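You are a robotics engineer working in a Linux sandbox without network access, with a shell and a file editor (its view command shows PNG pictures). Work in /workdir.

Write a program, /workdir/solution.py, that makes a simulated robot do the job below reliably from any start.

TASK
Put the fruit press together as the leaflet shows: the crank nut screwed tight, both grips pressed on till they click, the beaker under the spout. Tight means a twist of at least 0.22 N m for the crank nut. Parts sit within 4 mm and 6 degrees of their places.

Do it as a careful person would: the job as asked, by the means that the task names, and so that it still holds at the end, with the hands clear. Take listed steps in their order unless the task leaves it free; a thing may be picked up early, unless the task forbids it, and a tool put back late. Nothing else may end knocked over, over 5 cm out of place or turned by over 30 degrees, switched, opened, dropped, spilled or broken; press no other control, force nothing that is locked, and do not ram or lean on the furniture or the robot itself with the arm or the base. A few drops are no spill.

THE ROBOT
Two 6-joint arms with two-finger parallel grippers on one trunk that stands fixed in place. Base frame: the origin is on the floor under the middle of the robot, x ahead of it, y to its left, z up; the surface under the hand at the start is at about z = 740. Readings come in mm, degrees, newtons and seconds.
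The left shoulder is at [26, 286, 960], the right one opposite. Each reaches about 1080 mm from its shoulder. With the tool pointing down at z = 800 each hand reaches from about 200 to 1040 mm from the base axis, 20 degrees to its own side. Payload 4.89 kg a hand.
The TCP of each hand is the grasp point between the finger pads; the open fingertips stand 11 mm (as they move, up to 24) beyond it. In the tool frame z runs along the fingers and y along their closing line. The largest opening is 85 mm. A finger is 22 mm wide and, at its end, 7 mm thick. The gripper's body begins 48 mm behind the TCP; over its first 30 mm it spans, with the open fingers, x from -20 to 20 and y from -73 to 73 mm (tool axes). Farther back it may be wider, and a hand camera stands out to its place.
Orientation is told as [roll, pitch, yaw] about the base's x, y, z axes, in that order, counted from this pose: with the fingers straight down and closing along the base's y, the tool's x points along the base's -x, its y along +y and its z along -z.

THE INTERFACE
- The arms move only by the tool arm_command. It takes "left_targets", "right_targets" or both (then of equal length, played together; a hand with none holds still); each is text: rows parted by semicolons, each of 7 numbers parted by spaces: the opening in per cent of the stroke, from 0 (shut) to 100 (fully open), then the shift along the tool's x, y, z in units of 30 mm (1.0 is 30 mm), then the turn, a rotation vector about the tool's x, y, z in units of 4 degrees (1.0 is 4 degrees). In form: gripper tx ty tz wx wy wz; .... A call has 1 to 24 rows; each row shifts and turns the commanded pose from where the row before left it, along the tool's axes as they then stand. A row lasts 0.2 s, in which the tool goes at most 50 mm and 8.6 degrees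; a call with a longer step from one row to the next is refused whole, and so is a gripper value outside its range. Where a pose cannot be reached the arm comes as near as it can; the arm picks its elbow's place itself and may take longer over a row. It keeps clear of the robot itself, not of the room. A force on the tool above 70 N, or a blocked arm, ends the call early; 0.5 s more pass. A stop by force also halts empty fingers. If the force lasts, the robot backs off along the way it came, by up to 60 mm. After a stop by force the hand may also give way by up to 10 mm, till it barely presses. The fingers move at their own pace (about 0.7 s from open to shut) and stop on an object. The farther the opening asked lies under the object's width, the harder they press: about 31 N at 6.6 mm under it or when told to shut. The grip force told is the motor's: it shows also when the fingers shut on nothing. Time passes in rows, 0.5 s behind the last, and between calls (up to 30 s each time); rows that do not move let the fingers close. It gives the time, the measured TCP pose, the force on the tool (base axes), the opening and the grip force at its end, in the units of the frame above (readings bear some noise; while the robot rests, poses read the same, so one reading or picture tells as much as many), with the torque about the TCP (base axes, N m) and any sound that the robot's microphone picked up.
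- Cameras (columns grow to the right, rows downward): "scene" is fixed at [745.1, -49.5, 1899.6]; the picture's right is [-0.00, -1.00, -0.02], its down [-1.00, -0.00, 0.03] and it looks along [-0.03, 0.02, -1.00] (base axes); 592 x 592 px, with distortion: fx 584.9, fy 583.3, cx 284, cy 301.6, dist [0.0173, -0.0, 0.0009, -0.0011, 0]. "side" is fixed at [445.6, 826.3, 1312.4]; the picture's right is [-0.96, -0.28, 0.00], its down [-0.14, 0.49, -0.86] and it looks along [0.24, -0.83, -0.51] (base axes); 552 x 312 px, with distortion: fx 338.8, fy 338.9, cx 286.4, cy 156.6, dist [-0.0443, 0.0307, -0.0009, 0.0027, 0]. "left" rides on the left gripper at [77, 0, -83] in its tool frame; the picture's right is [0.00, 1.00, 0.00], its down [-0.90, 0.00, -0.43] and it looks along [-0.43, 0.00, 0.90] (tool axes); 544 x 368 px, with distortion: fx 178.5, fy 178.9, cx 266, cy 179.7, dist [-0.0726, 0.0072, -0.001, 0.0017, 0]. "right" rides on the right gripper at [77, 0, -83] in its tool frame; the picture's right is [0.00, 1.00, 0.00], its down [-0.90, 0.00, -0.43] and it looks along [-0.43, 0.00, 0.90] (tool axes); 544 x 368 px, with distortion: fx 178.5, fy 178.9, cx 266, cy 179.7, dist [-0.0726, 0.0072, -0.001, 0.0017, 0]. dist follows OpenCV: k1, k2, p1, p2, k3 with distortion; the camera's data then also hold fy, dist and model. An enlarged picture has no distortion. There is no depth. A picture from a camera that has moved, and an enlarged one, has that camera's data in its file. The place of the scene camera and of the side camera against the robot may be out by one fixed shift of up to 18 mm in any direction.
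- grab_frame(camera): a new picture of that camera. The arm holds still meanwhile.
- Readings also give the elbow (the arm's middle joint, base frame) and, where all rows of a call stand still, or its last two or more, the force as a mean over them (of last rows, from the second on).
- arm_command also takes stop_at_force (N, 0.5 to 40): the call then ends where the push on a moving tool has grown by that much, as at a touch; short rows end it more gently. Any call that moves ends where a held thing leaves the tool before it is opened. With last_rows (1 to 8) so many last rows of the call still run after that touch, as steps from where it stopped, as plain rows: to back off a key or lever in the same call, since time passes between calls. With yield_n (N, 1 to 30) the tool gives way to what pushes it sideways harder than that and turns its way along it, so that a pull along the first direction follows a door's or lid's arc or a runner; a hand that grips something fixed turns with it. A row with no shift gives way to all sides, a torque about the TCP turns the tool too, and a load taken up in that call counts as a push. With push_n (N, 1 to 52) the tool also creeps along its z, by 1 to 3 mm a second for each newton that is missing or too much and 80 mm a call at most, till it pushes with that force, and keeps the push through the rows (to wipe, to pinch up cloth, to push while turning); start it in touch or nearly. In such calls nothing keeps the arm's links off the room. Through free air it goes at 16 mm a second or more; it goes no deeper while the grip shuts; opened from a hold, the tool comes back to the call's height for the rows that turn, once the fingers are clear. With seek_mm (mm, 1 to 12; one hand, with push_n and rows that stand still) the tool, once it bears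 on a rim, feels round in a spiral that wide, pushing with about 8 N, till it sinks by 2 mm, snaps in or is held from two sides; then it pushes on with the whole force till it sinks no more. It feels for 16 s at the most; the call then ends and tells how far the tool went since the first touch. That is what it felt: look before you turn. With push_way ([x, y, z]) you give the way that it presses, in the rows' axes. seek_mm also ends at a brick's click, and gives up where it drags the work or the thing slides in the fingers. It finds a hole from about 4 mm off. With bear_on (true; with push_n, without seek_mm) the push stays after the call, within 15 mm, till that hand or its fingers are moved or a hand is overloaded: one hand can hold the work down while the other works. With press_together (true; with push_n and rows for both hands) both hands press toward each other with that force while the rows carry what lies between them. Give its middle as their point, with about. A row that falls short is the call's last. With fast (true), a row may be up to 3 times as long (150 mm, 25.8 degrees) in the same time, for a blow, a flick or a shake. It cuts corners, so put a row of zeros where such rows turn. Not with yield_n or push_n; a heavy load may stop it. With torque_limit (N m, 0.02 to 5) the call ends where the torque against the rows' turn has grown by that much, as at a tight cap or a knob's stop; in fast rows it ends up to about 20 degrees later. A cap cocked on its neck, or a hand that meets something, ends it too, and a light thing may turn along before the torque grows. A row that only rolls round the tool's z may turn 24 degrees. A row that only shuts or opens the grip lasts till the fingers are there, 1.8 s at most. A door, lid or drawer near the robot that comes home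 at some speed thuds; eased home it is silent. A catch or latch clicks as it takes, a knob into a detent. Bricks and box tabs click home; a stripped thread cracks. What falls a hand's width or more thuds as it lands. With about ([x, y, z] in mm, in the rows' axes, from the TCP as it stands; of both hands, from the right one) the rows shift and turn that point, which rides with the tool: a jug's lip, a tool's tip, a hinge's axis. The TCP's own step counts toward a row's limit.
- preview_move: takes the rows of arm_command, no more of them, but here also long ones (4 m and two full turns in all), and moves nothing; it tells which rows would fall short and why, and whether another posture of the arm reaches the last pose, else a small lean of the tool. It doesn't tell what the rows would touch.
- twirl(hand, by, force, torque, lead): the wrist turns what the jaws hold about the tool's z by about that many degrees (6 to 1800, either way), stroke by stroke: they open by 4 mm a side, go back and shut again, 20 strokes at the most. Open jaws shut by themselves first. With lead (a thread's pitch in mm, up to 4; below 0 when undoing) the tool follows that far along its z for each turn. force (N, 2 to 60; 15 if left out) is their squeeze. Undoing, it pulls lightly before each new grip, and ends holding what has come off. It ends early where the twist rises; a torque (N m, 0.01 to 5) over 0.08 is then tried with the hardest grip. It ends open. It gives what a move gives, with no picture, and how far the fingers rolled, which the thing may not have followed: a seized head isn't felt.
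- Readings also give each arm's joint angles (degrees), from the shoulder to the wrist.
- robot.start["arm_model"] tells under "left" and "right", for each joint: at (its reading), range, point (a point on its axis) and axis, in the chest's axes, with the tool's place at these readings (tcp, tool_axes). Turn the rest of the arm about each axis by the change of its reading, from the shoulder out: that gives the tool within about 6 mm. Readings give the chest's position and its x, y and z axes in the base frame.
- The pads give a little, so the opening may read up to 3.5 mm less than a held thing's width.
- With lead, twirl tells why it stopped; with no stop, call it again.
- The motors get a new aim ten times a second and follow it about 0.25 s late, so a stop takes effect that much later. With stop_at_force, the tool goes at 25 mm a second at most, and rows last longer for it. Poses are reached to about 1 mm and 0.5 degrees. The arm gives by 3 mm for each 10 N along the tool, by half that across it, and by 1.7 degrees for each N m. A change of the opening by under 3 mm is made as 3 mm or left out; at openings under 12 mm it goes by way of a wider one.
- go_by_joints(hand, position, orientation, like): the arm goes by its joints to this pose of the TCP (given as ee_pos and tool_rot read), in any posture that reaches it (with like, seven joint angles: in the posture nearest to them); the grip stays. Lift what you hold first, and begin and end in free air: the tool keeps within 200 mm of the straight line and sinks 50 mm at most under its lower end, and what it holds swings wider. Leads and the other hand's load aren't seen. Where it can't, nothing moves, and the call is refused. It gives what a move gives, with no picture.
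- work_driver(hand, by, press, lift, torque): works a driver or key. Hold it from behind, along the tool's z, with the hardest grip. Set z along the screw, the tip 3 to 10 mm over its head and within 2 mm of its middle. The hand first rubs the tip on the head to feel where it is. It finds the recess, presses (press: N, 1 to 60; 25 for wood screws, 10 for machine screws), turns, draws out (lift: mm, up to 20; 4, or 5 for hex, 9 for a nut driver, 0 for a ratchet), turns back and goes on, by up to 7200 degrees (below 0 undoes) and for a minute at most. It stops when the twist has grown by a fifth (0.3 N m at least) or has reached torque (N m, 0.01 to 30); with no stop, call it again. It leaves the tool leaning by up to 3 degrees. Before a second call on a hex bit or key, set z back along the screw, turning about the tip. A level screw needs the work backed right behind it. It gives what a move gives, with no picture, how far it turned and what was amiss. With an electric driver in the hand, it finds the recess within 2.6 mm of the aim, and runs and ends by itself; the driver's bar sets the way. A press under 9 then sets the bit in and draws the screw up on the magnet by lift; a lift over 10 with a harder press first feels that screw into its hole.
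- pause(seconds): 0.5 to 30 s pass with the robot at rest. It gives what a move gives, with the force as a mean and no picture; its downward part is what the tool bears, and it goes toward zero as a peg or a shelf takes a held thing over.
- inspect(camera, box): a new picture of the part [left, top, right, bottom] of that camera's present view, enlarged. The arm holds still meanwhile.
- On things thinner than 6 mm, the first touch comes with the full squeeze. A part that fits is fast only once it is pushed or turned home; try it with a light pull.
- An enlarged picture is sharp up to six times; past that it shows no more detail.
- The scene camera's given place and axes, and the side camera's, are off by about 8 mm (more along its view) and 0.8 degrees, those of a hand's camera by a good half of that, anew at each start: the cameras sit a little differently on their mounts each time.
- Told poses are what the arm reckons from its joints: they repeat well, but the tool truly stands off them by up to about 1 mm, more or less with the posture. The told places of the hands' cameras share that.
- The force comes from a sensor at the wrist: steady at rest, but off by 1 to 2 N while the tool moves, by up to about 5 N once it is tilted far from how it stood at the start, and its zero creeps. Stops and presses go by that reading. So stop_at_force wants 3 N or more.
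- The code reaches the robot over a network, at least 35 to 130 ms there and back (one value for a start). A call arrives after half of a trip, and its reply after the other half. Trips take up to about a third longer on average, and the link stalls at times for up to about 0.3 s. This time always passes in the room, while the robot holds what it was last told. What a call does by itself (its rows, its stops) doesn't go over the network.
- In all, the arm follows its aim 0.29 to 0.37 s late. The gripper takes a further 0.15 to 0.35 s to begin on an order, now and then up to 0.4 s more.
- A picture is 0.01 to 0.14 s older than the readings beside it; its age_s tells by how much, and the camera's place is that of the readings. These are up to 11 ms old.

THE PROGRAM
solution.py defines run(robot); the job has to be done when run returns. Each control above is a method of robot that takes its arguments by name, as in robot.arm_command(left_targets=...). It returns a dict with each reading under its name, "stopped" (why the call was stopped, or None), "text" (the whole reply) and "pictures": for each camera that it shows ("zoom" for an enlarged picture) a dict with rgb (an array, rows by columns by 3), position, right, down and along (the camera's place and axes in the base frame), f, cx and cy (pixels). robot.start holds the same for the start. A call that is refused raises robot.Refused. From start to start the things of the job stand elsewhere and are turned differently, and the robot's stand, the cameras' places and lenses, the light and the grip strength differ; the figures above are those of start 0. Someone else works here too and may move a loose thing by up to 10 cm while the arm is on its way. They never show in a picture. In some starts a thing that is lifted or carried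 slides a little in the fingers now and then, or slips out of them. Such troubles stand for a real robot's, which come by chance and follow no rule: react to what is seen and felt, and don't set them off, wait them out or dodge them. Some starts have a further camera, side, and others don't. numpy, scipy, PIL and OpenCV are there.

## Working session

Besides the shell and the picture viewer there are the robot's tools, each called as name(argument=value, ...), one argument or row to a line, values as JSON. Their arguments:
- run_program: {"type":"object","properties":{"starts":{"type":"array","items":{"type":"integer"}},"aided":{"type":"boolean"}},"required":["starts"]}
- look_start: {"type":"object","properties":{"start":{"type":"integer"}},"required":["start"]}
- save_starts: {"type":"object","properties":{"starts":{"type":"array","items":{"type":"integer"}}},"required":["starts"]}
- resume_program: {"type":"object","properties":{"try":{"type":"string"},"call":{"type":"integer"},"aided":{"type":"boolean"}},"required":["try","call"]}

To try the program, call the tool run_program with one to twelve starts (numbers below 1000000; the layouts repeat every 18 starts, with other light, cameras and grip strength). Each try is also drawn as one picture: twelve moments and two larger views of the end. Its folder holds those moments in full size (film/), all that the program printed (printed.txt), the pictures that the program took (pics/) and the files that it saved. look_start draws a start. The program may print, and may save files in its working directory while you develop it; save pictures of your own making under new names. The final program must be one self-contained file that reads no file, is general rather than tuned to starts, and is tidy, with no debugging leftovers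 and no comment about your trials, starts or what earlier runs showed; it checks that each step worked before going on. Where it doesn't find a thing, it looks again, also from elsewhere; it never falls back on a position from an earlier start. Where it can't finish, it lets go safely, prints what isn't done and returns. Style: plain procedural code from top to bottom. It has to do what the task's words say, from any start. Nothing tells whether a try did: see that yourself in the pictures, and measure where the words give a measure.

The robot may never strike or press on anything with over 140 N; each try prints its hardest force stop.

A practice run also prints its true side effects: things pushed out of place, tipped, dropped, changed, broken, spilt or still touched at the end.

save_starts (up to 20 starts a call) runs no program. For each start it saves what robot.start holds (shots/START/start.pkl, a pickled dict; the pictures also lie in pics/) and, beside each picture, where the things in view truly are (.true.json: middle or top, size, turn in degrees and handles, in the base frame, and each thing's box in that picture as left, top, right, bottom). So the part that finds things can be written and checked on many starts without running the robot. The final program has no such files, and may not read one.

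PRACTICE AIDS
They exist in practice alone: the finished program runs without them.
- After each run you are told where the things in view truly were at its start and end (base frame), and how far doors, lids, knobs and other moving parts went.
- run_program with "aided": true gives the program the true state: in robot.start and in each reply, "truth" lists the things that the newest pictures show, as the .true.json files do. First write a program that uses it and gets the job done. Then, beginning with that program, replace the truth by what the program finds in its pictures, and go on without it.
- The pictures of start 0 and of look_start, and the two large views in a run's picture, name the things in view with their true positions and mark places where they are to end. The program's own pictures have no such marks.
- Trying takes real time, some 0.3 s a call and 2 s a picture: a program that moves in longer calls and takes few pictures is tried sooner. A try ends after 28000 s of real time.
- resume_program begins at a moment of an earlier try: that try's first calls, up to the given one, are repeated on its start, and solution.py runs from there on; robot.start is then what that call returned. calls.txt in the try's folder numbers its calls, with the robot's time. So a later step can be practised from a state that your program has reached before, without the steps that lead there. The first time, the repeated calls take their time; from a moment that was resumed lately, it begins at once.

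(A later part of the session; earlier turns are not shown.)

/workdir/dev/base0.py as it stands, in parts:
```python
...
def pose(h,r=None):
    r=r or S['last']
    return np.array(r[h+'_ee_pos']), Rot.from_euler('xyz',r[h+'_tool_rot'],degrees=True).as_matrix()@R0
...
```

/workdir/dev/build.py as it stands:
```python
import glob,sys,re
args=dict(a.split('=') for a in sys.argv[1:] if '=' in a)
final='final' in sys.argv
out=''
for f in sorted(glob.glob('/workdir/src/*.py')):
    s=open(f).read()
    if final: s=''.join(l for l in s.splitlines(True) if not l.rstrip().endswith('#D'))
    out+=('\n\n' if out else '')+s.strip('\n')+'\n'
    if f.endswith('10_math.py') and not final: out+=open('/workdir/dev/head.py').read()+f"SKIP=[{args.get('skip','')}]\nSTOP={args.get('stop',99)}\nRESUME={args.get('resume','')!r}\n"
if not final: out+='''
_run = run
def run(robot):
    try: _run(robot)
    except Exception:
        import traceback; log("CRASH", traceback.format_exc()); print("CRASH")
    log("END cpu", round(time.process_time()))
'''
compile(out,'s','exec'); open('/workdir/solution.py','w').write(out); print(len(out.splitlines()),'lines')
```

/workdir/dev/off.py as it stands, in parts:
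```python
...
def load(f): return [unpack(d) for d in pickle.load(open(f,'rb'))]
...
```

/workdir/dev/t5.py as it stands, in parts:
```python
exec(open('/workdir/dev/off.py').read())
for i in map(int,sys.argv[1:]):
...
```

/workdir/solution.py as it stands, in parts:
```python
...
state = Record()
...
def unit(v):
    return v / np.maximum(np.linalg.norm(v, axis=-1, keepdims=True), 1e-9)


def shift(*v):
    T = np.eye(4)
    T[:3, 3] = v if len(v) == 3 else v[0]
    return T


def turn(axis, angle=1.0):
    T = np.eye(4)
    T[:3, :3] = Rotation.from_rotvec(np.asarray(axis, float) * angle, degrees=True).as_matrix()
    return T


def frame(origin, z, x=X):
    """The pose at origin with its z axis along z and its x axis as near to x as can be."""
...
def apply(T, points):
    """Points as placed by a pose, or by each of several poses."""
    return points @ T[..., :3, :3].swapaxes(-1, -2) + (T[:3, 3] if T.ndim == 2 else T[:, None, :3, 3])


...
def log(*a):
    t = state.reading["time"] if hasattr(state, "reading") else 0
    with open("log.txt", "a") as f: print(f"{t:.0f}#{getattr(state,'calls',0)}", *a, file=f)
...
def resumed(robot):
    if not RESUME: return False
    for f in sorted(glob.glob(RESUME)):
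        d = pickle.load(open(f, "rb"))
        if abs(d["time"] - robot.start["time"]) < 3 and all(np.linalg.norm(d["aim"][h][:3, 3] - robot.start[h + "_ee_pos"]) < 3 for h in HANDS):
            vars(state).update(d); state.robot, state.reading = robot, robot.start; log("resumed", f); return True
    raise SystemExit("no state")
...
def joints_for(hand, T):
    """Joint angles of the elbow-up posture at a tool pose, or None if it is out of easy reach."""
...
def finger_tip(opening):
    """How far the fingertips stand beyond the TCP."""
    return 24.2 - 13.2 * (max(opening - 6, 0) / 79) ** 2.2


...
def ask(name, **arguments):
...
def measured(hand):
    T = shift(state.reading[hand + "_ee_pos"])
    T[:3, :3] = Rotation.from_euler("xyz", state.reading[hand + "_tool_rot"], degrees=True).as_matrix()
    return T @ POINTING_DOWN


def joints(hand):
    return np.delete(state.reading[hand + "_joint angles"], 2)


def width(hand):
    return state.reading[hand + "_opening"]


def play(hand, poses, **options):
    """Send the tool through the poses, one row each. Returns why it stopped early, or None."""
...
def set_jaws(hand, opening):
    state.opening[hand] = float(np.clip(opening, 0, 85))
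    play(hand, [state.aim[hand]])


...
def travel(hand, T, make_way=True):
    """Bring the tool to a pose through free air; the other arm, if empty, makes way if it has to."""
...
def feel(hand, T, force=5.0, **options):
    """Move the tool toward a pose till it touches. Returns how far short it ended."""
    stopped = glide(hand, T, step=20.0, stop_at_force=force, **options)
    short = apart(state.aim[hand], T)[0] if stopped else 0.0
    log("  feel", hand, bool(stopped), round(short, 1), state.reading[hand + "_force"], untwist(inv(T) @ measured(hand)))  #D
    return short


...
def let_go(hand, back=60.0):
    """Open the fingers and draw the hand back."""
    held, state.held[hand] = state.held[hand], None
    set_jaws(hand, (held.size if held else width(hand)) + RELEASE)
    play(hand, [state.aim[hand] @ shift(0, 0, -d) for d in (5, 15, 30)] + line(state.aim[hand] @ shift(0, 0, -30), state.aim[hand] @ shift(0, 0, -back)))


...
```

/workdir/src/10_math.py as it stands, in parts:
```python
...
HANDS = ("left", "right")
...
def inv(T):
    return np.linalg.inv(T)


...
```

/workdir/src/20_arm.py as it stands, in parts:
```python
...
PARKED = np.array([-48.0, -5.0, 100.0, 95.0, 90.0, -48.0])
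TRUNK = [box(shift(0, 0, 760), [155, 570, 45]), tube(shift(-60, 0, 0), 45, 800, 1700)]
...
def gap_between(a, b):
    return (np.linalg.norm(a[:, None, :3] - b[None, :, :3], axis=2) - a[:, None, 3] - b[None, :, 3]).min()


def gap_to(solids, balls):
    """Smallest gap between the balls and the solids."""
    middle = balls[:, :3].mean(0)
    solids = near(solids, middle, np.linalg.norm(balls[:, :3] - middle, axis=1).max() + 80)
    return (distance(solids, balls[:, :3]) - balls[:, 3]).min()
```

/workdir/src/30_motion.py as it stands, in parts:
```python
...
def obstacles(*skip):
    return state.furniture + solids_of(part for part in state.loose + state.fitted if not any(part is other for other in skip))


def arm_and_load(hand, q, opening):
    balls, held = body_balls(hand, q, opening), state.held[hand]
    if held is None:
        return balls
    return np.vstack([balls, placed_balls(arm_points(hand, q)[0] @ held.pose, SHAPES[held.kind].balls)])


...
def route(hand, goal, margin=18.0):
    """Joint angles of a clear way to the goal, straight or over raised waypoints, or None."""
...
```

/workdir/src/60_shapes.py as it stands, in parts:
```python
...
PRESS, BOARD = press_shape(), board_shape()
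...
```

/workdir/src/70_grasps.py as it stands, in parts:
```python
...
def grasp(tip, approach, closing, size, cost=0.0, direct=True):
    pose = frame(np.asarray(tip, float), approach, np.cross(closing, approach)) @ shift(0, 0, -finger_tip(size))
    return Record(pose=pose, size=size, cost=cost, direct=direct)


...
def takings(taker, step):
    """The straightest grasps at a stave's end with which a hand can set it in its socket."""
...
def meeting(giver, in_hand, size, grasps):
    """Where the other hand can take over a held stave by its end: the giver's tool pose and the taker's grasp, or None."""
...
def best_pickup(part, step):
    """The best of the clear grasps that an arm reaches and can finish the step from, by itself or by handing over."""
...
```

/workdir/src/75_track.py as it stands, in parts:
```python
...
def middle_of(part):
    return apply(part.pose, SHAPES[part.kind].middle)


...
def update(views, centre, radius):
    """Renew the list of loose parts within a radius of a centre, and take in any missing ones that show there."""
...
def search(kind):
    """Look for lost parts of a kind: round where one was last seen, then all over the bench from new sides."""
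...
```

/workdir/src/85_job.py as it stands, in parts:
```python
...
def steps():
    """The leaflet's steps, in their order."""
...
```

View /workdir/tmp/a.png

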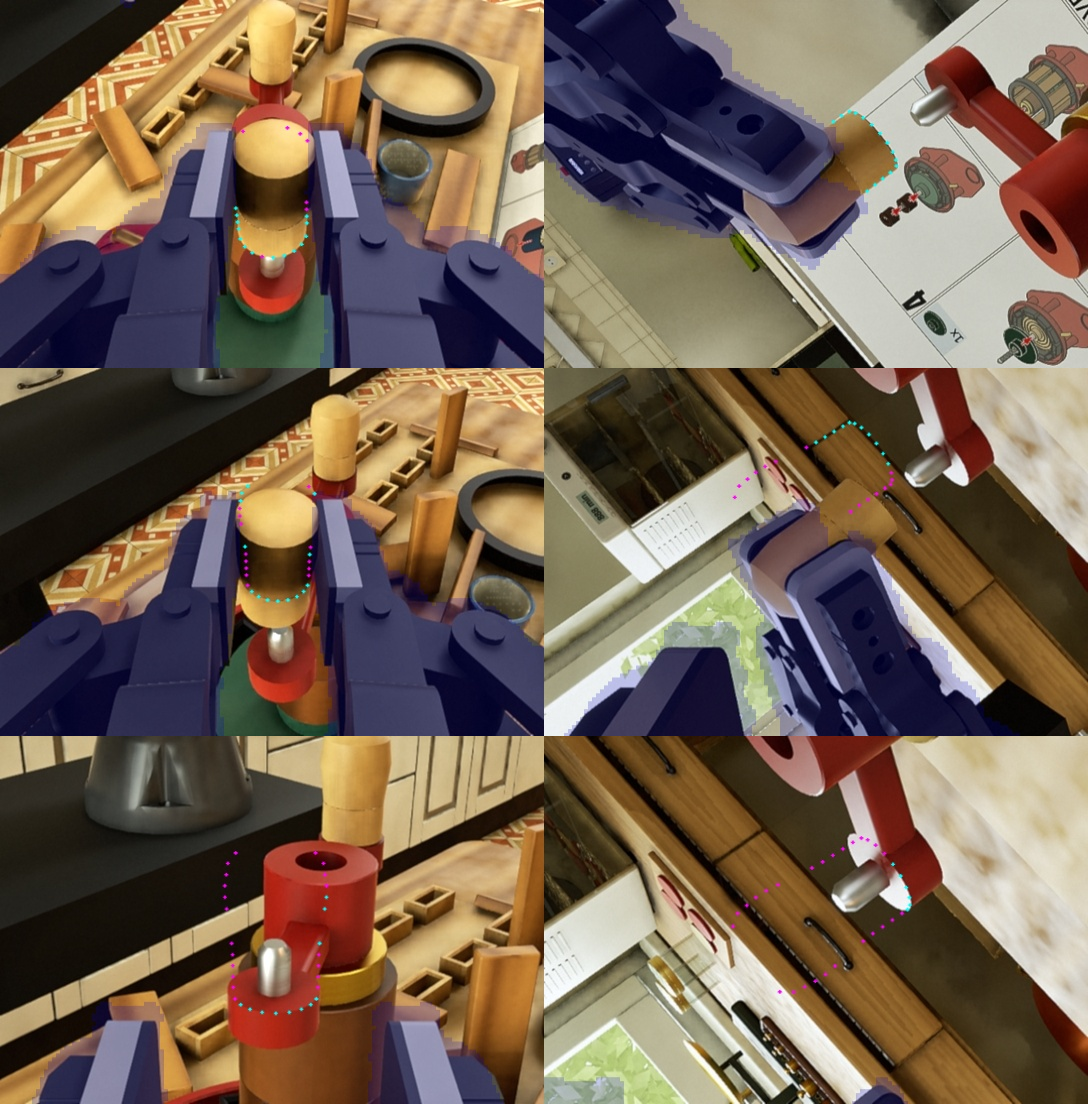

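```bash
cd /workdir; for s in 2 0; do echo == $s; grep -B3 "SETBACK the stave has moved" runs/010_start$s/log.txt | grep -v "^--" | cut -c1-150; done; echo; grep -m1 -B6 "no clear way" runs/010_start2/log.txt | cut -c1-170; grep -B3 "sought" runs/010_start[24]/log.txt | cut -c1-140; echo == 1; sed -n '/STEP 19/,$p' runs/010_start1/log.txt | grep "held\|feel left True\|feel right True\|sight\|pick\|shut" | cut -c1-150; tail -3 runs/010_start2/calls.txt | cut -c1-300
```

```text
== 2
372#222 pick stave left [295.3 449.  807.4] size 10 24 cost -5.9 tilt 15 True
378#224   feel left False 0.0 [0.0, 0.0, 1.2] [ 0.2 -0.1  0.2  0.1 -0.1  0.1]
378#225   last look 0.14 0.3
378#225 SETBACK the stave has moved
503#296 pick stave left [295.3 449.3 807.2] size 10 24 cost 1.6 tilt 15 True
508#298   feel left False 0.0 [-0.4, 0.1, 0.1] [-0.2  0.3 -0.3 -0.1 -0.1 -0.1]
508#299   last look 0.13 0.1
508#299 SETBACK the stave has moved
== 0
493#270 pick stave left [632.7 308.5 807.3] size 10 24 cost -5.5 tilt 15 True
501#272   feel left False 0.0 [-1.0, 0.8, 0.2] [-0.  -0.5 -0.5 -0.2  0.  -0. ]
501#273   last look 0.14 0.1
501#273 SETBACK the stave has moved
512#280 pick stave left [633.5 357.1 806.4] size 10 24 cost -5.7 tilt 15 True
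518#282   feel left False 0.0 [-1.0, -0.1, 0.0] [ 0.2 -0.4  0.5  0.2  0.2 -0. ]
518#283   last look 0.13 0.2
518#283 SETBACK the stave has moved
529#290 pick stave left [682.4 309.  806.9] size 10 24 cost -5.4 tilt 14 True
537#292   feel left False 0.0 [-0.9, -0.1, 0.6] [ 0.1  0.1 -0.1 -0.1 -0.   0.2]
537#293   last look 0.15 0.1
537#293 SETBACK the stave has moved
549#300 pick stave left [632.6 308.3 807.1] size 10 24 cost 1.9 tilt 15 True
557#302   feel left False 0.0 [-0.9, 0.0, 0.1] [-0.   0.1  0.5 -0.2 -0.1  0.1]
557#303   last look 0.14 0.3
557#303 SETBACK the stave has moved

913#498 pick stave left [226.2 446.  756.3] size 31 45 cost 11.1 tilt 39 False
919#500   feel left False 0.0 [-0.3, 0.5, 0.5] [-0.3 -0.1 -0.6 -0.1 -0.3 -0. ]
919#501   last look 0.31 0.4
922#502   feel left False 0.0 [-0.4, -0.2, -0.5] [-0.5 -0.2 -0.3  0.2 -0.2 -0. ]
923#503   shut 31.2 30.0 [0.2, -0.7, -0.2]
926#504   lifted None 31.2 [-0.3, -0.2, -1.2] [0.02, 0.05, 0.05]
926#504 SETBACK there is no clear way
runs/010_start2/log.txt-878#481   held right stave [0.4 0.4 0.4 0.4] [-1.   0.1  0.9 -0.5 -0.5  0. ]
runs/010_start2/log.txt-885#483   feel right True 11.6 [2.8, 1.2, 0.2] [ -0.4   0.8 -11.5   0.5   0.    0.3]
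runs/010_start2/log.txt-885#484     reply arm_command ['the right tool went since the first touch: [1.0, 1.2, -6.6]', 'stopped in row 2 (rig
runs/010_start2/log.txt:889#484   sought ['chest axes: [[1.0, 0.0, 0.0001], [0.0, 1.0, 0.0], [-0.0001, 0.0, 1.0]]', 'stopped in row 2 (right
--
runs/010_start4/log.txt-804#437   held right stave [0.5 0.5 0.4 0.4] [ 0.  -0.4 -0.2 -0.3 -0.6 -0. ]
runs/010_start4/log.txt-811#439   feel right True 10.7 [1.1, 1.8, 0.4] [  0.4   0.4 -10.7   0.2   0.1   0.3]
runs/010_start4/log.txt-811#440     reply arm_command ['the right tool went since the first touch: [3.5, -2.1, -1.0]'] ['stopped', 'text', '
runs/010_start4/log.txt:830#440   sought ['chest position: [-0.2, 0.2, 960.1]', 'chest axes: [[1.0, 0.0, 0.0002], [0.0, 1.0, 0.0], [-0.0002,
== 1
700#340 pick beaker left [757.6 272.2 772.2] size 45 59 cost 3.0 tilt 19 True
711#345   shut 46.1 30.3 [-0.8, -1.2, -2.0]
723#352   held left beaker [0.4 0.4 0.2 0.2] [ 0.4 -0.1 -0.5 -0.3 -0.3  0.1]
732#356   feel left True 5.2 [-3.6, -0.9, -1.3] [-2.  -0.4 -4.8  0.   0.1 -0.3]
736#363   held left beaker [0.4 0.4 0.2 0.2] [ 0.5  0.9 -0.5  0.   0.3 -0. ]
744#367   feel left True 5.4 [-2.3, -1.2, -2.5] [-1.1  0.1 -5.3 -0.2  0.1  0.2]
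748#374   held left beaker [0.4 0.4 0.2 0.2] [ 0.2 -0.5 -0.   0.2  0.3 -0.1]
756#378   feel left True 5.7 [-1.7, -1.3, -2.1] [-2.2  0.  -5.3  0.2 -0.2  0.2]
760#385   held left beaker [0.4 0.4 0.2 0.2] [ 0.1 -0.1 -0.1 -1.2 -1.   0.5]
768#389   feel left True 3.2 [-2.8, -0.9, -1.4] [-0.8 -0.3 -3.1 -0.1  0.2  0.2]
771#395   sight beaker [0.5 0.5] [ 0.9 -1.1  0.8 -0.4 -2.   0.1]
502 922.0 s arm_command
503 923.3 s arm_command
504 926.4 s arm_command
```

```bash
cd /workdir; for s in 1 5 13 4; do echo == $s; sed -n '/STEP 16/,/STEP 19/p' runs/010_start$s/log.txt | grep -E "heard|sight crank|rolled: [0-2]|pressed|feel .* True|sight grip|held" | grep -v "\[0.[01] 0.[0-3]\] \[-[12]" | cut -c1-125; done
```

```text
== 1
376#231   held right crank [0.4 0.4 0.3 0.3] [-0.8  0.4  1.1  0.   0.   0.1]
380#233   feel right True 12.2 [0.3, -0.4, -1.8] [ -0.3  -0.1 -12.2  -0.1   0.    0.1]
542#254     reply twirl ['fingers rolled: 273.0', 'strokes: 4', 'stopped: the twist at the wrist rose to the torque asked for
583#256   sight crank [0.1 0.2] [ -1.3   1.    0.2   0.4   0.5 145.2]
586#262   sight crank [0.3 0.7] [  0.2   0.3   0.7   0.2   0.4 145.5]
617#280   held right grip [0.2 0.2 0.2 0.2] [ 0.9 -0.5 -0.7 -2.9 -2.9 -2.9]
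624#288   sight grip [0.6 0.6] [-0.  -0.8 -0.4  0.1 -0.4  3.5]
631#290   feel right True 14.8 [0.5, 0.0, 0.5] [  0.1   0.1 -14.8   0.4   0.1  -0.1]
633#291   pressed 15 -0.9991856507284638 [0.3, -0.1, 14.7]
633#292     reply arm_command ['heard: snap'] ['stopped', 'text', 'heard', 'pictures']
635#292   pressed 30 -1.899185650728441 [-1.0, -1.6, 29.4]
636#293   pressed 48 -2.099185650728373 [-1.8, -1.8, 49.0]
638#298   sight grip [0.6 0.6] [ 0.1 -0.6  0.5 -0.9  0.  -1.1]
667#316   held right grip [0.3 0.3 0.2 0.2] [ 2.2 -1.2  0.5 -2.6 -3.9 -2.6]
674#324   sight grip [0.6 0.5] [-0.6 -1.5 -0.6  0.1  0.  -0.6]
681#326   feel right True 15.1 [0.6, 0.0, 1.2] [  0.2  -0.1 -15.1  -0.2  -0.1  -0.1]
683#327   pressed 15 -0.8458273244677912 [-0.5, -0.7, 14.8]
683#328     reply arm_command ['heard: snap'] ['stopped', 'text', 'heard', 'pictures']
685#328   pressed 30 -2.0458273244678367 [-1.5, -1.7, 30.4]
686#329   pressed 48 -2.1458273244677457 [-3.2, -2.8, 47.4]
688#334   sight grip [0.6 0.6] [ 0.4 -0.3  0.3 -0.  -0.1  1.5]
== 5
398#248   held right crank [0.4 0.3 0.3 0.3] [ 0.3  0.5  0.3 -0.3 -0.3 -0.1]
402#250   feel right True 13.8 [-0.4, -0.4, -1.6] [  0.4  -0.1 -13.8   0.   -0.2  -0.2]
571#271     reply twirl ['fingers rolled: 267.0', 'strokes: 4', 'stopped: the twist at the wrist rose to the torque asked for
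610#273   sight crank [0.1 0.1] [ -1.1   0.5   0.4   0.2  -0.1 146.9]
614#279   sight crank [0.3 0.7] [ -0.5   0.2   0.7   0.2   0.4 146.9]
646#298   held right grip [0.5 0.4 0.5 0.2] [-0.8  0.7  0.7 -0.4  2.8  0.4]
653#306   sight grip [0.6 0.7] [0.1 0.6 1.4 0.4 0.6 0.3]
664#309   feel right True 14.4 [-0.4, -0.2, 2.9] [ -0.    0.8 -14.4  -0.2   0.2   0. ]
666#310   pressed 15 0.607860118421172 [-0.6, -1.2, 13.7]
666#311     reply arm_command ['heard: snap'] ['stopped', 'text', 'heard', 'pictures']
668#311   pressed 30 -0.39213988157882795 [-2.7, -3.6, 29.7]
669#312   pressed 48 -0.5921398815788734 [-4.1, -5.3, 47.5]
671#315   sight grip [0.3 0.2] [ 1.4 -1.   3.2  0.6  0.7  2. ]
704#333   held right grip [0.3 0.3 0.3 0.2] [ 0.4 -0.9  1.2 -0.9 -7.4 -3.2]
715#340   held right grip [0.3 0.3 0.3 0.3] [-4.4  1.7 17.5  0.3 -5.3  3.3]
719#343     reply arm_command ['heard: thud'] ['stopped', 'text', 'heard', 'pictures']
722#348   sight grip [0.2 0.2] [-0.4 -0.9 -0.3 -0.4  3.1 -0.4]
== 13
502#304     reply arm_command ['stopped in row 10 (right hand): the held thing left the tool; the commanded pose is now the m
505#304   lifted stopped in row 10 (right hand): the held thing left the tool; the commanded pose is now the measured one 0.0
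539#330   held right crank [0.4 0.4 0.3 0.3] [-0.5 -0.4  0.5  0.   0.2  0.6]
542#332   feel right True 12.8 [-1.0, -0.6, -1.5] [ -0.2  -0.4 -12.8  -0.2  -0.   -0. ]
704#353     reply twirl ['fingers rolled: 270.0', 'strokes: 4', 'stopped: the twist at the wrist rose to the torque asked for
743#355   sight crank [0.1 0.1] [ -0.3   0.7   0.5   0.2   0.  145.7]
746#361   sight crank [0.3 0.6] [  0.2   0.2   0.6   0.3   0.5 145.7]
775#379   held right grip [0.5 0.5 0.2 0.5] [-0.2  0.   0.6  0.1  0.9 -0.1]
781#387   sight grip [0.6 0.7] [0.3 0.2 1.6 0.2 0.5 0.1]
787#389     reply arm_command ['heard: snap'] ['stopped', 'text', 'heard', 'stopped in row 2 (right hand)', 'pictures']
789#389   feel right True 12.8 [-0.3, -0.5, 0.5] [  0.3   0.6 -12.8  -0.1   0.3  -0.2]
791#390   pressed 15 -1.3877706110489498 [-0.4, -1.2, 14.6]
793#391   pressed 30 -1.4877706110489726 [-1.9, -2.6, 30.5]
795#392   pressed 48 -1.5877706110489953 [-2.5, -3.2, 48.2]
796#397   sight grip [0.6 0.6] [-0.1 -0.2 -0.   1.8  1.6  1.3]
830#415   held right grip [0.3 0.2 0.2 0.1] [-0.5  0.9 -0.4  0.6  1.9  1. ]
837#423   sight grip [0.6 0.7] [-0.3 -0.4  1.7  0.2  0.4  0.9]
845#425   feel right True 13.3 [-0.1, -0.3, 2.1] [  0.2   0.5 -13.3   0.2   0.2  -0. ]
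845#426     reply arm_command ['heard: snap'] ['stopped', 'text', 'heard', 'pictures']
847#426   pressed 15 -1.5428618065077444 [-0.6, -0.6, 12.7]
848#427   pressed 30 -1.6428618065077671 [-2.4, -2.2, 30.1]
850#428   pressed 48 -1.8428618065078126 [-3.2, -2.7, 47.6]
851#433   sight grip [0.6 0.6] [ 0.1 -0.1  0.5  1.   0.3  0.5]
== 4
1120#600   held left crank [0.5 0.4 0.3 0.3] [-0.9  0.5  1.6  1.3  1.1  0.4]
1124#602   feel left True 12.5 [-0.9, -0.9, -1.2] [ -0.8   0.9 -12.4   0.    0.1  -0.3]
1161#610   sight crank [0.1 0.3] [-0.  -1.9  8.3  0.3  0.1 53.7]
1191#613   sight crank [0.1 0.3] [ 0.  -2.2  6.5  0.1  0.2 53.8]
1221#616   sight crank [0.1 0.3] [-0.1 -1.8  4.6  0.7  0.3 53.7]
1252#619   sight crank [0.1 0.3] [-0.1 -1.6  2.8  0.6  0.3 54.1]
1282#622   sight crank [0.2 0.3] [-0.2 -1.4  1.   0.7  0.3 54.3]
1282#623     reply twirl ['fingers rolled: 258.0', 'strokes: 4', 'stopped: the twist at the wrist rose to the torque asked fo
1319#625   sight crank [0.1 0.2] [  0.2   0.2   0.    0.   -1.2 137.5]
1322#631   sight crank [0.4 0.7] [ -0.1  -0.3   0.1   0.1  -0.5 138. ]
1356#650   held right grip [0.5 0.4 0.4 0.3] [-0.8 -0.5  1.9 -0.3  0.9  0.3]
1363#658   sight grip [0.6 0.7] [ 0.2  0.3  2.  -0.4 -0.8  0.2]
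```

```bash
cd /workdir; grep STEP runs/010_start1/log.txt | tail -2; python dev/build.py resume=/workdir/runs/010_start1/state19.pkl; cat >> solution.py <<'E'

def run(robot):
    resumed(robot); hand='right'
    crank=[p for p in state.fitted if p.kind=='crank'][0]
    tools=[frame(apply(crank.pose,(16+finger_tip(32))*Z),-Z,s*crank.pose[:3,0]) for s in (1,-1)]
    T=min(tools,key=lambda T: 999 if joints_for(hand,T) is None else abs(joints_for(hand,T)[5]))
    state.opening[hand]=44; travel(hand,T@shift(0,0,-90)); feel(hand,T,4)
    def tq():
        r=ask('pause',seconds=0.5); return r[hand+'_wrist_torque'][2]
    t0=tq(); set_jaws(hand,0); log('shut',t0,tq(),width(hand),state.reading[hand+'_force'])
    def sweep(sign,n,limit,step):
        out=[]
        for k in range(n):
            ask('arm_command',right_targets=f'0 0 0 0 0 0 {sign*step/4}')
            h='H' if 'heard' in state.reading else ''
            if h: log(state.reading['heard'])
            t=tq()-t0; out.append(f"{joints(hand)[5]:.1f}:{t:.2f}{h}")
            if abs(t)>limit or h: break
        log(sign,*out); state.aim[hand]=measured(hand)
    sweep(1,40,0.9,1.0)
    sweep(-1,40,2,1.0)
    let_go(hand)
E
```

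```text
638#298 STEP 18 cpu 57
688#334 STEP 19 cpu 60
1864 lines
```

resume_program(
  try="010_start1",
  call=334,
)

```text
start 1: the program ran to its end; ended at 868 s after 168 calls; force stops 0; side effects: none; picture: runs/011_start1/film.png
truly, at the start (base frame, mm): drain disc middle [745.0, -120.0, 762.0], turned -90.0 degrees; pressing plate middle [779.0, -285.0, 765.0], turned -16.0 degrees; packing block middle [638.0, -57.0, 770.0], turned 86.0 degrees; packing block middle [616.0, -138.0, 770.0], turned 137.0 degrees; thrust washer middle [585.0, -329.0, 757.0], turned 105.0 degrees; oak stave middle [567.0, 518.0, 753.0], turned -89.0 degrees; oak stave middle [506.0, 348.0, 779.0], turned -90.0 degrees; oak stave middle [609.0, 261.0, 807.0], turned -18.0 degrees; oak stave middle [595.0, 233.0, 807.0], turned -90.0 degrees; oak stave middle [619.0, 328.0, 774.0], turned 102.0 degrees; oak stave middle [608.0, 436.0, 807.0], turned -141.0 degrees; oak stave middle [549.0, 355.0, 776.0], turned -12.0 degrees; oak stave middle [574.0, 306.0, 773.0], turned -78.0 degrees; oak stave middle [493.0, -2.0, 757.0], turned -137.0 degrees; oak stave middle [506.0, 46.0, 757.0], turned -134.0 degrees; iron hoop middle [725.0, 410.0, 761.0], turned -90.0 degrees
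truly, at the end (base frame, mm): drain disc middle [700.0, 80.0, 828.0], turned -111.0 degrees; pressing plate middle [700.0, 80.0, 851.0], turned 62.0 degrees; packing block middle [700.0, 80.0, 882.0], turned 127.0 degrees; packing block middle [700.0, 80.0, 918.0], turned 103.0 degrees; thrust washer middle [700.0, 80.0, 941.0], turned 152.0 degrees; oak stave middle [567.0, 521.0, 752.0], turned -90.0 degrees; oak stave middle [511.0, 347.0, 776.0], turned -89.0 degrees; oak stave middle [607.0, 260.0, 806.0], turned -23.0 degrees; oak stave middle [592.0, 232.0, 807.0], turned -90.0 degrees; oak stave middle [622.0, 330.0, 773.0], turned 102.0 degrees; oak stave middle [608.0, 436.0, 807.0], turned -141.0 degrees; oak stave middle [551.0, 357.0, 775.0], turned -9.0 degrees; oak stave middle [574.0, 308.0, 772.0], turned -85.0 degrees; oak stave middle [493.0, -2.0, 757.0], turned -137.0 degrees; oak stave middle [506.0, 46.0, 757.0], turned -134.0 degrees; iron hoop middle [725.0, 410.0, 761.0], turned -90.0 degrees
```

```bash
cd /workdir; cat runs/011*/log.txt | cut -c1-700
```

```text
688#334 resumed /workdir/runs/010_start1/state19.pkl
700#337   feel right False 0.0 [0.0, -0.4, 0.2] [ 0.2  0.1 -0.7  0.  -0.1  0.3]
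704#340 shut 0.0 0.0 30.4 [3.7, 1.5, 0.0]
785#420 1 -86.3:0.37 -85.7:0.45 -85.0:0.46 -83.6:0.40 -82.7:0.46 -81.7:0.36 -80.6:0.39 -79.5:0.36 -78.4:0.30 -77.4:0.32 -76.4:0.30 -75.3:0.30 -74.3:0.25 -73.1:0.29 -72.2:0.21 -71.1:0.21 -70.2:0.23 -69.1:0.20 -68.0:0.20 -67.2:0.18 -65.9:0.14 -65.2:0.18 -64.2:0.17 -63.2:0.11 -62.1:0.10 -60.9:0.08 -60.0:0.07 -59.0:-0.01 -58.1:0.01 -57.0:0.01 -56.0:-0.02 -54.8:-0.12 -53.6:-0.14 -53.0:-0.10 -51.7:-0.15 -50.8:0.02 -50.2:0.18 -49.5:0.33 -48.8:0.50 -47.6:0.48
865#500 -1 -48.1:0.10 -48.8:0.09 -49.6:-0.15 -50.2:-0.28 -51.1:-0.43 -51.8:-0.53 -53.3:-0.44 -54.1:-0.44 -54.9:-0.39 -56.3:-0.41 -57.2:-0.37 -58.2:-0.35 -59.1:-0.38 -60.1:-0.38 -61.1:-0.33 -62.2:-0.32 -63.2:-0.29 -64.3:-0.27 -65.5:-0.26 -66.6:-0.23 -67.3:-0.22 -68.5:-0.21 -69.5:-0.21 -70.6:-0.21 -71.5:-0.19 -72.6:-0.13 -73.4:-0.12 -74.8:-0.09 -75.7:-0.06 -76.6:-0.11 -77.7:-0.05 -78.7:-0.07 -79.7:-0.03 -80.7:-0.02 -81.7:-0.01 -82.8:0.03 -84.0:0.08 -85.0:0.09 -86.0:0.09 -86.8:0.10
```

```bash
cd /workdir; python dev/build.py resume=/workdir/runs/010_start1/state19.pkl; cat >> solution.py <<'E'

def run(robot):
    resumed(robot); hand='right'
    g=min([p for p in state.fitted if p.kind=='grip'],key=lambda p:p.pose[0,3])
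    c=state.press[:3,3]; rad=unit((g.pose[:3,3]-c)*[1,1,0])
    tools=[frame(apply(g.pose,(15+finger_tip(23))*Z),-Z,s*rad) for s in (1,-1)]
    T=min(tools,key=lambda T: 999 if joints_for(hand,T) is None else abs(joints_for(hand,T)[5]))
    state.opening[hand]=37; travel(hand,T@shift(0,0,-90)); feel(hand,T,4)
    def tq():
        r=ask('pause',seconds=0.5); p=(state.aim[hand][:3,3]-c)/1000
        return r[hand+'_wrist_torque'][2]+np.cross(p,r[hand+'_force'])[2]
    t0=tq(); set_jaws(hand,0); log('shut',t0,tq(),width(hand),state.reading[hand+'_force'])
    a=0
    def sweep(sign,n,limit,step):
        nonlocal a
        out=[]
        for k in range(n):
            a+=sign*step
            play(hand,[shift(c)@turn(Z,a)@shift(-c)@T])
            h='H' if 'heard' in state.reading else ''
            t=tq()-t0; out.append(f"{a:.0f}:{t:.2f}{h}")
            if abs(t)>limit or h: break
        log(sign,*out)
    sweep(1,25,1.5,1.0)
    sweep(-1,60,1.6,1.0)
    sweep(1,3,2,1.0)
    let_go(hand)
E
```

```text
1864 lines
```

resume_program(
  try="010_start1",
  call=334,
)

```text
start 1: the program ran to its end; ended at 885 s after 184 calls; force stops 0; side effects: none; picture: runs/012_start1/film.png
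truly, at the start (base frame, mm): drain disc middle [745.0, -120.0, 762.0], turned -90.0 degrees; pressing plate middle [779.0, -285.0, 765.0], turned -16.0 degrees; packing block middle [638.0, -57.0, 770.0], turned 86.0 degrees; packing block middle [616.0, -138.0, 770.0], turned 137.0 degrees; thrust washer middle [585.0, -329.0, 757.0], turned 105.0 degrees; oak stave middle [567.0, 518.0, 753.0], turned -89.0 degrees; oak stave middle [506.0, 348.0, 779.0], turned -90.0 degrees; oak stave middle [609.0, 261.0, 807.0], turned -18.0 degrees; oak stave middle [595.0, 233.0, 807.0], turned -90.0 degrees; oak stave middle [619.0, 328.0, 774.0], turned 102.0 degrees; oak stave middle [608.0, 436.0, 807.0], turned -141.0 degrees; oak stave middle [549.0, 355.0, 776.0], turned -12.0 degrees; oak stave middle [574.0, 306.0, 773.0], turned -78.0 degrees; oak stave middle [493.0, -2.0, 757.0], turned -137.0 degrees; oak stave middle [506.0, 46.0, 757.0], turned -134.0 degrees; iron hoop middle [725.0, 410.0, 761.0], turned -90.0 degrees
truly, at the end (base frame, mm): drain disc middle [715.0, 87.0, 828.0], turned -122.0 degrees; pressing plate middle [715.0, 87.0, 851.0], turned 51.0 degrees; packing block middle [715.0, 87.0, 882.0], turned 116.0 degrees; packing block middle [715.0, 87.0, 918.0], turned 92.0 degrees; thrust washer middle [715.0, 86.0, 941.0], turned 141.0 degrees; oak stave middle [568.0, 521.0, 752.0], turned -90.0 degrees; oak stave middle [512.0, 346.0, 776.0], turned -89.0 degrees; oak stave middle [608.0, 259.0, 806.0], turned -23.0 degrees; oak stave middle [593.0, 232.0, 807.0], turned -90.0 degrees; oak stave middle [623.0, 330.0, 773.0], turned 102.0 degrees; oak stave middle [609.0, 435.0, 807.0], turned -141.0 degrees; oak stave middle [552.0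, 357.0, 775.0], turned -9.0 degrees; oak stave middle [575.0, 308.0, 772.0], turned -85.0 degrees; oak stave middle [494.0, -2.0, 757.0], turned -137.0 degrees; oak stave middle [507.0, 46.0, 757.0], turned -134.0 degrees; iron hoop middle [726.0, 409.0, 761.0], turned -90.0 degrees
```

```bash
cd /workdir; cat runs/012*/log.txt | cut -c1-800
```

```text
688#334 resumed /workdir/runs/010_start1/state19.pkl
700#337   feel right False 0.0 [0.3, -0.4, 0.3] [-0.2 -0.  -0.5 -0.2 -0.   0.2]
704#340 shut -0.021102191907936378 -0.14032345196427645 22.3 [3.1, 1.1, 0.5]
754#390 1 1:-0.22 2:-0.32 3:-0.32 4:-0.34 5:-0.32 6:-0.29 7:-0.27 8:-0.28 9:-0.24 10:-0.22 11:-0.19 12:-0.19 13:-0.17 14:-0.20 15:-0.16 16:-0.16 17:-0.17 18:-0.09 19:-0.13 20:-0.10 21:-0.09 22:-0.16 23:-0.07 24:-0.09 25:-0.07
875#510 -1 24:0.00 23:0.10 22:0.14 21:0.12 20:0.14 19:0.13 18:0.13 17:0.17 16:0.18 15:0.18 14:0.20 13:0.19 12:0.22 11:0.25 10:0.22 9:0.27 8:0.22 7:0.31 6:0.30 5:0.31 4:0.27 3:0.33 2:0.35 1:0.38 0:0.40 -1:0.43 -2:0.52 -3:0.54 -4:0.56 -5:0.57 -6:0.61 -7:0.64 -8:0.70 -9:0.66 -10:0.70 -11:0.70 -12:0.70 -13:0.74 -14:0.76 -15:0.73 -16:0.71 -17:0.67 -18:0.69 -19:0.69 -20:0.69 -21:0.75 -22:0.29 -23:0.13 -24:0.24 -25:0.33 -26:0.29 -27:0.36 -28:0.33 -29:0.37 -30:0.36 -31:0.46 -32:0.43 -33:0.46 -34:0.46 -35:0.47
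881#516 1 -34:0.30 -33:0.14 -32:-0.31
```

```bash
cd /workdir
cat > dev/stats.py <<'E'
import re,glob,sys,collections,numpy as np
np.set_printoptions(precision=2,suppress=True,linewidth=200)
D=collections.defaultdict(list)
num=lambda s:[float(x) for x in re.findall(r'-?\d+\.?\d*',s)]
for f in sum([glob.glob(f'/workdir/runs/{a}*/log.txt') for a in sys.argv[1:]],[]):
    kind=None
    for l in open(f):
        m=re.search(r'pick (\w+)',l)
        if m: kind=m.group(1)
        m=re.search(r'  (sight|held \w+) (\w+) \[(.*?)\] \[(.*?)\]',l)
        if m:
            v=np.array(num(m.group(4))); D[m.group(1)[:5],m.group(2)].append([max(num(m.group(3))),np.linalg.norm(v[:2]),abs(v[2]),np.linalg.norm(v[3:5])])
        m=re.search(r'last look (\S+) (\S+)',l)
        if m: D['last',kind].append([float(m.group(1)),float(m.group(2)),0,0])
for k in sorted(D):
    a=np.array(D[k]); print(*k,len(a),'score',np.percentile(a[:,0],[0,10,50]),'xy',np.percentile(a[:,1],[50,100]),'z',np.percentile(a[:,2],[50,100]),'tilt',np.percentile(a[:,3],[50,100]))
E
python dev/stats.py 010; grep -h -A1 "held .* stave" runs/010*/log.txt | grep -c feel; grep -h -B1 -A0 "sight stave" runs/010*/log.txt | grep feel | awk '{print $4,$5}' | sort | tr '\n' ';'
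```

```text
held  beaker 6 score [0.3 0.3 0.4] xy [0.52 1.03] z [0.35 2.6 ] tilt [0.81 4.14]
held  block 14 score [0.4 0.5 0.5] xy [0.78 1.41] z [0.5 1. ] tilt [0.5 1. ]
held  crank 5 score [0.4 0.4 0.4] xy [0.64 1.03] z [0.8 1.6] tilt [0.42 1.84]
held  disc 7 score [0.6 0.6 0.6] xy [0.36 0.6 ] z [0.5 1.2] tilt [0.22 0.67]
held  grip 10 score [0.2  0.29 0.3 ] xy [1.01 4.72] z [ 0.7 17.5] tilt [2.41 7.45]
held  hoop 2 score [0.7 0.7 0.7] xy [0.55 0.58] z [0.45 0.9 ] tilt [0.5  0.63]
held  plate 7 score [0.5 0.5 0.5] xy [0.36 2.19] z [0.3 0.8] tilt [0.36 0.92]
held  stave 61 score [0.1 0.4 0.4] xy [0.61 3.01] z [ 0.6 13.8] tilt [0.5  2.82]
held  washer 5 score [0.4 0.4 0.4] xy [0.82 0.95] z [0.6 1.1] tilt [1.98 3.31]
last beaker 3 score [0.32 0.32 0.33] xy [0.3 0.5] z [0. 0.] tilt [0. 0.]
last block 15 score [0.01 0.4  0.48] xy [0.9 1.1] z [0. 0.] tilt [0. 0.]
last crank 6 score [0.37 0.37 0.37] xy [0.15 0.5 ] z [0. 0.] tilt [0. 0.]
last disc 7 score [0.6  0.62 0.64] xy [0.4 0.8] z [0. 0.] tilt [0. 0.]
last grip 9 score [0.17 0.2  0.34] xy [0.3 0.9] z [0. 0.] tilt [0. 0.]
last hoop 2 score [0.4  0.4  0.41] xy [0.35 0.6 ] z [0. 0.] tilt [0. 0.]
last plate 9 score [0.39 0.4  0.41] xy [0.7 1. ] z [0. 0.] tilt [0. 0.]
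last stave 44 score [0.13 0.14 0.3 ] xy [0.25 0.9 ] z [0. 0.] tilt [0. 0.]
last washer 5 score [0.47 0.47 0.47] xy [0.5 0.8] z [0. 0.] tilt [0. 0.]
sight beaker 3 score [0.5 0.5 0.5] xy [1.   1.42] z [0.1 0.8] tilt [1.71 2.04]
sight block 14 score [0.7  0.73 0.8 ] xy [0.76 1.21] z [0.4 0.9] tilt [0.41 0.92]
sight crank 35 score [0.1 0.2 0.3] xy [2.06 2.78] z [3.3 9.1] tilt [0.99 1.8 ]
sight disc 7 score [0.7 0.7 0.7] xy [0.7  0.92] z [0.9 0.9] tilt [0.61 0.72]
sight grip 16 score [0.2 0.4 0.6] xy [0.61 1.72] z [0.65 3.2 ] tilt [0.84 3.97]
sight hoop 2 score [0.7  0.71 0.75] xy [1.22 1.58] z [1.2 1.3] tilt [0.35 0.4 ]
sight plate 7 score [0.7  0.76 0.8 ] xy [0.67 1.12] z [0.7 0.9] tilt [0.22 0.36]
sight stave 36 score [0.4 0.5 0.5] xy [0.58 2.14] z [0.5 1.3] tilt [0.52 1.84]
sight washer 5 score [0.8 0.8 0.8] xy [0.45 0.64] z [0.3 0.7] tilt [0.54 1.02]
61
False 0.0;False 0.0;False 0.0;False 0.0;False 0.0;False 0.0;False 0.0;False 0.0;False 0.0;False 0.0;False 0.0;False 0.0;False 0.0;False 0.0;False 0.0;False 0.0;False 0.0;False 0.0;True 1.8;True 2.0;True 2.4;True 2.5;True 2.8;True 2.8;True 2.9;True 2.9;True 3.0;True 3.0;True 3.1;True 3.2;True 3.2;True 3.4;True 3.5;
```

```bash
cd /workdir; python - <<'E'
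import re,glob,numpy as np
for f in sorted(glob.glob('/workdir/runs/010*/log.txt')):
    L=open(f).readlines()
    for i,l in enumerate(L):
        m=re.search(r'  held \w+ (stave|beaker|plate) \[(.*?)\] \[(.*?)\]',l)
        if m:
            v=np.array(m.group(3).split(),float); s=max(map(float,m.group(2).split()))
            if np.abs(v[:3]).max()>2 or s<.3: print(f[14:25],l.strip(),'|',[x.strip()[:60] for x in L[i+1:i+4] if 'feel' in x or 'sight' in x][:2])
E
```

```text
010_start0/ 656#350   held left stave [0.1 0.  0.1 0. ] [ 3.   0.2  9.   0.3  0.4 -0. ] | ['659#352   feel right False 0.0 [3.3, -1.8, 0.2] [-0.2  0.2 -']
010_start0/ 676#362   held right stave [0.2 0.4 0.2 0.3] [ -0.3   0.2 -13.8   0.3  -2.8   0. ] | ['683#364   feel right False 0.0 [0.0, -0.3, -0.1] [ 0.2  0.  ', '685#365   feel right False 0.0 [-1.0, -0.4, 4.9] [ 0.2 -0.  ']
010_start0/ 776#404   held right stave [0.3 0.3 0.1 0.3] [ 0.1 -0.6  2.6  0.5  2.4  0.4] | ['782#406   feel right False 0.0 [-1.1, -0.4, 1.2] [-0.2 -0.  ', '784#407   feel right False 0.0 [0.9, -1.9, 3.1] [ 1.5  0.2 -']
010_start0/ 931#470   held left stave [0.2 0.1 0.1 0.1] [-0.2  0.3 -0.3  0.   0.9  0.2] | ['934#472   feel right False 0.0 [0.4, -1.4, 1.5] [-0.1 -0.5 -']
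010_start0/ 1183#592   held left stave [0.3 0.4 0.3 0.2] [ 2.2  0.1  1.1 -0.3 -0.2 -0. ] | ['1191#594   feel left False 0.0 [-1.5, 0.4, 3.3] [ 0.   0.2 -', '1194#600   sight stave [0.5 0.5] [ 0.2  0.1  0.8  0.2  0.1 -']
010_start12 500#295   held right stave [0.5 0.4 0.3 0.5] [-0.1 -0.3  6.8  0.1  0.   0. ] | ['508#297   feel right False 0.0 [0.1, 0.0, 0.8] [-0.1  0.4 -0', '510#303   sight stave [0.6 0.6] [-0.3 -0.   0.5 -0.5 -0.   0']
010_start13 884#451   held left beaker [0.3 0.3 0.2 0.3] [ 0.3  0.8 -2.6 -1.4 -3.9  0.4] | ['888#453   feel left False 0.0 [1.0, -0.2, 0.7] [ 0.  -0.1  0', '891#454   feel left False 0.0 [0.3, -0.1, 0.2] [ 0.2  0.5  0']
010_start2/ 462#270   held left stave [0.3 0.3 0.3 0.2] [ 0.3 -0.  -3.3 -0.  -2.8  0.8] | ['466#272   feel right False 0.0 [0.3, 0.5, -0.1] [ 0.2  0.4 -']
```

```bash
cd /workdir; python - <<'E'
import cv2,numpy as np
ims=[cv2.imread(f'/workdir/runs/010_start{n}_held.jpg') for n in('0/v0350','0/v0470','12/v0295')]
cv2.imwrite('/workdir/tmp/a.png',cv2.resize(np.vstack(ims),None,fx=.85,fy=.85,interpolation=cv2.INTER_AREA))
E
```

```text
(no output)
```

View /workdir/tmp/a.png

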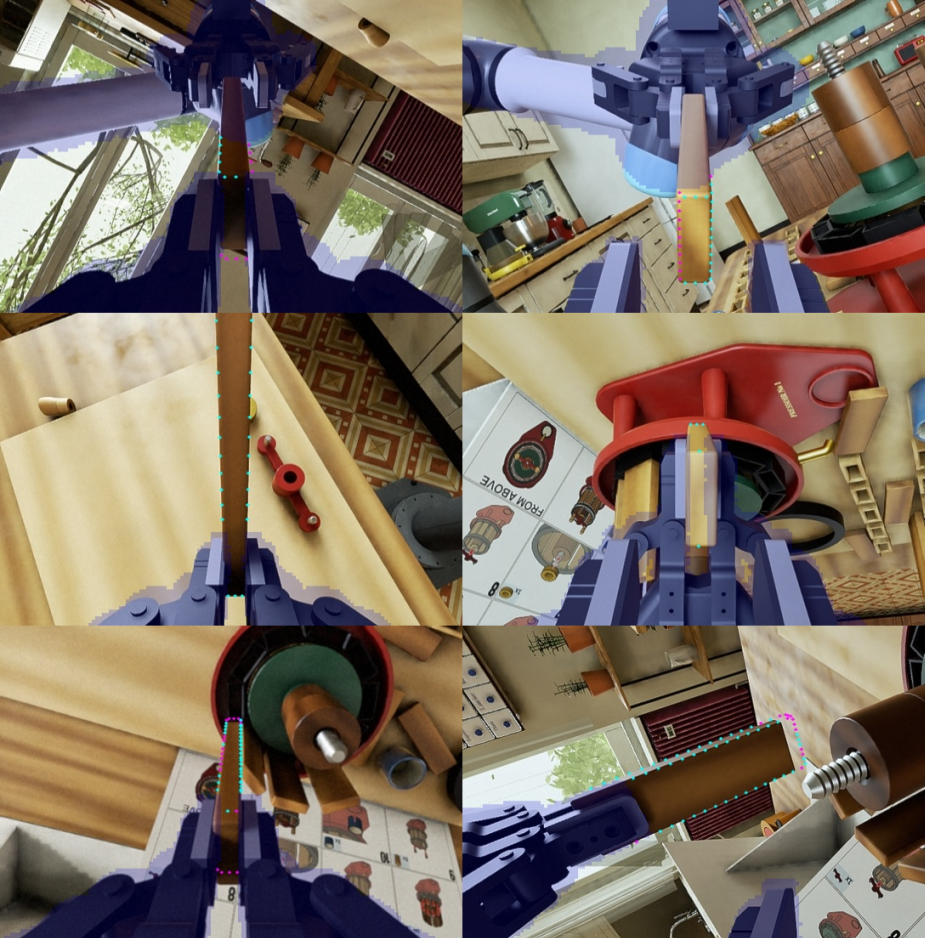

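```bash
cd /workdir; export OMP_NUM_THREADS=1; cat >> dev/off.py <<'E'
def restore(f):
    vars(state).update(pickle.load(open(f,'rb'))); put_arms(**{h:joints_for(h,state.aim[h]) for h in HANDS})
def put_arms(**q):
    state.reading=getattr(state,'reading',{})|{h+'_joint angles':np.insert(v,2,0) for h,v in q.items()}|{h+'_opening':state.opening[h] for h in q}
E
ls runs/010_start2/*.pkl | tail -1; cat > tmp/x.py <<'E'
exec(open('/workdir/dev/off.py').read())
restore('/workdir/runs/010_start2/state12.pkl'); st=list(itertools.islice(steps(),13))[12]
p=min(state.loose,key=lambda p:np.linalg.norm(middle_of(p)-[226,446,756])); w=best_pickup(p,st)
T=shift(0,0,125)@w.tool; q=joints_for(w.hand,T); print(w.hand,q,joints('right')); put_arms(left=q)
state.loose=[x for x in state.loose if x is not p]; state.held['left']=Record(kind='stave',pose=inv(w.grasp.pose),size=31); state.opening['left']=0
M,G=meeting('left',inv(w.grasp.pose),31,takings('right',st)); g=joints_for('left',M); print(g)
put_arms(right=PARKED); hand='left'
solids,other=obstacles(),arm_and_load('right',PARKED,30)
for qq in np.linspace(q,g,8):
    b=arm_and_load(hand,qq,0); print(np.round([gap_to(solids,b[8:]),gap_to(TRUNK,b[4:])-15,gap_between(b,other)-5,gap_between(b[24:],b[:15])-5]))
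print(route('left',g) is None)
E
python tmp/x.py
```

```text
runs/010_start2/state12.pkl
left [-58.2  -10.96 136.71  86.19  90.8   -4.08] [ 35.73   8.52 103.46 110.31  89.4   90.01]
[-55.19  -2.62 149.51  59.78  42.43  30.17]
[ 26.  57. 450.  21.]
[ 15.  74. 457.   7.]
[ 35. 101. 463.  16.]
[ 50. 121. 470.  26.]
[ 48. 131. 477.   6.]
[ 52. 145. 484.   1.]
[ 53. 148. 481.   7.]
[ 49. 132. 489.  18.]
True
```

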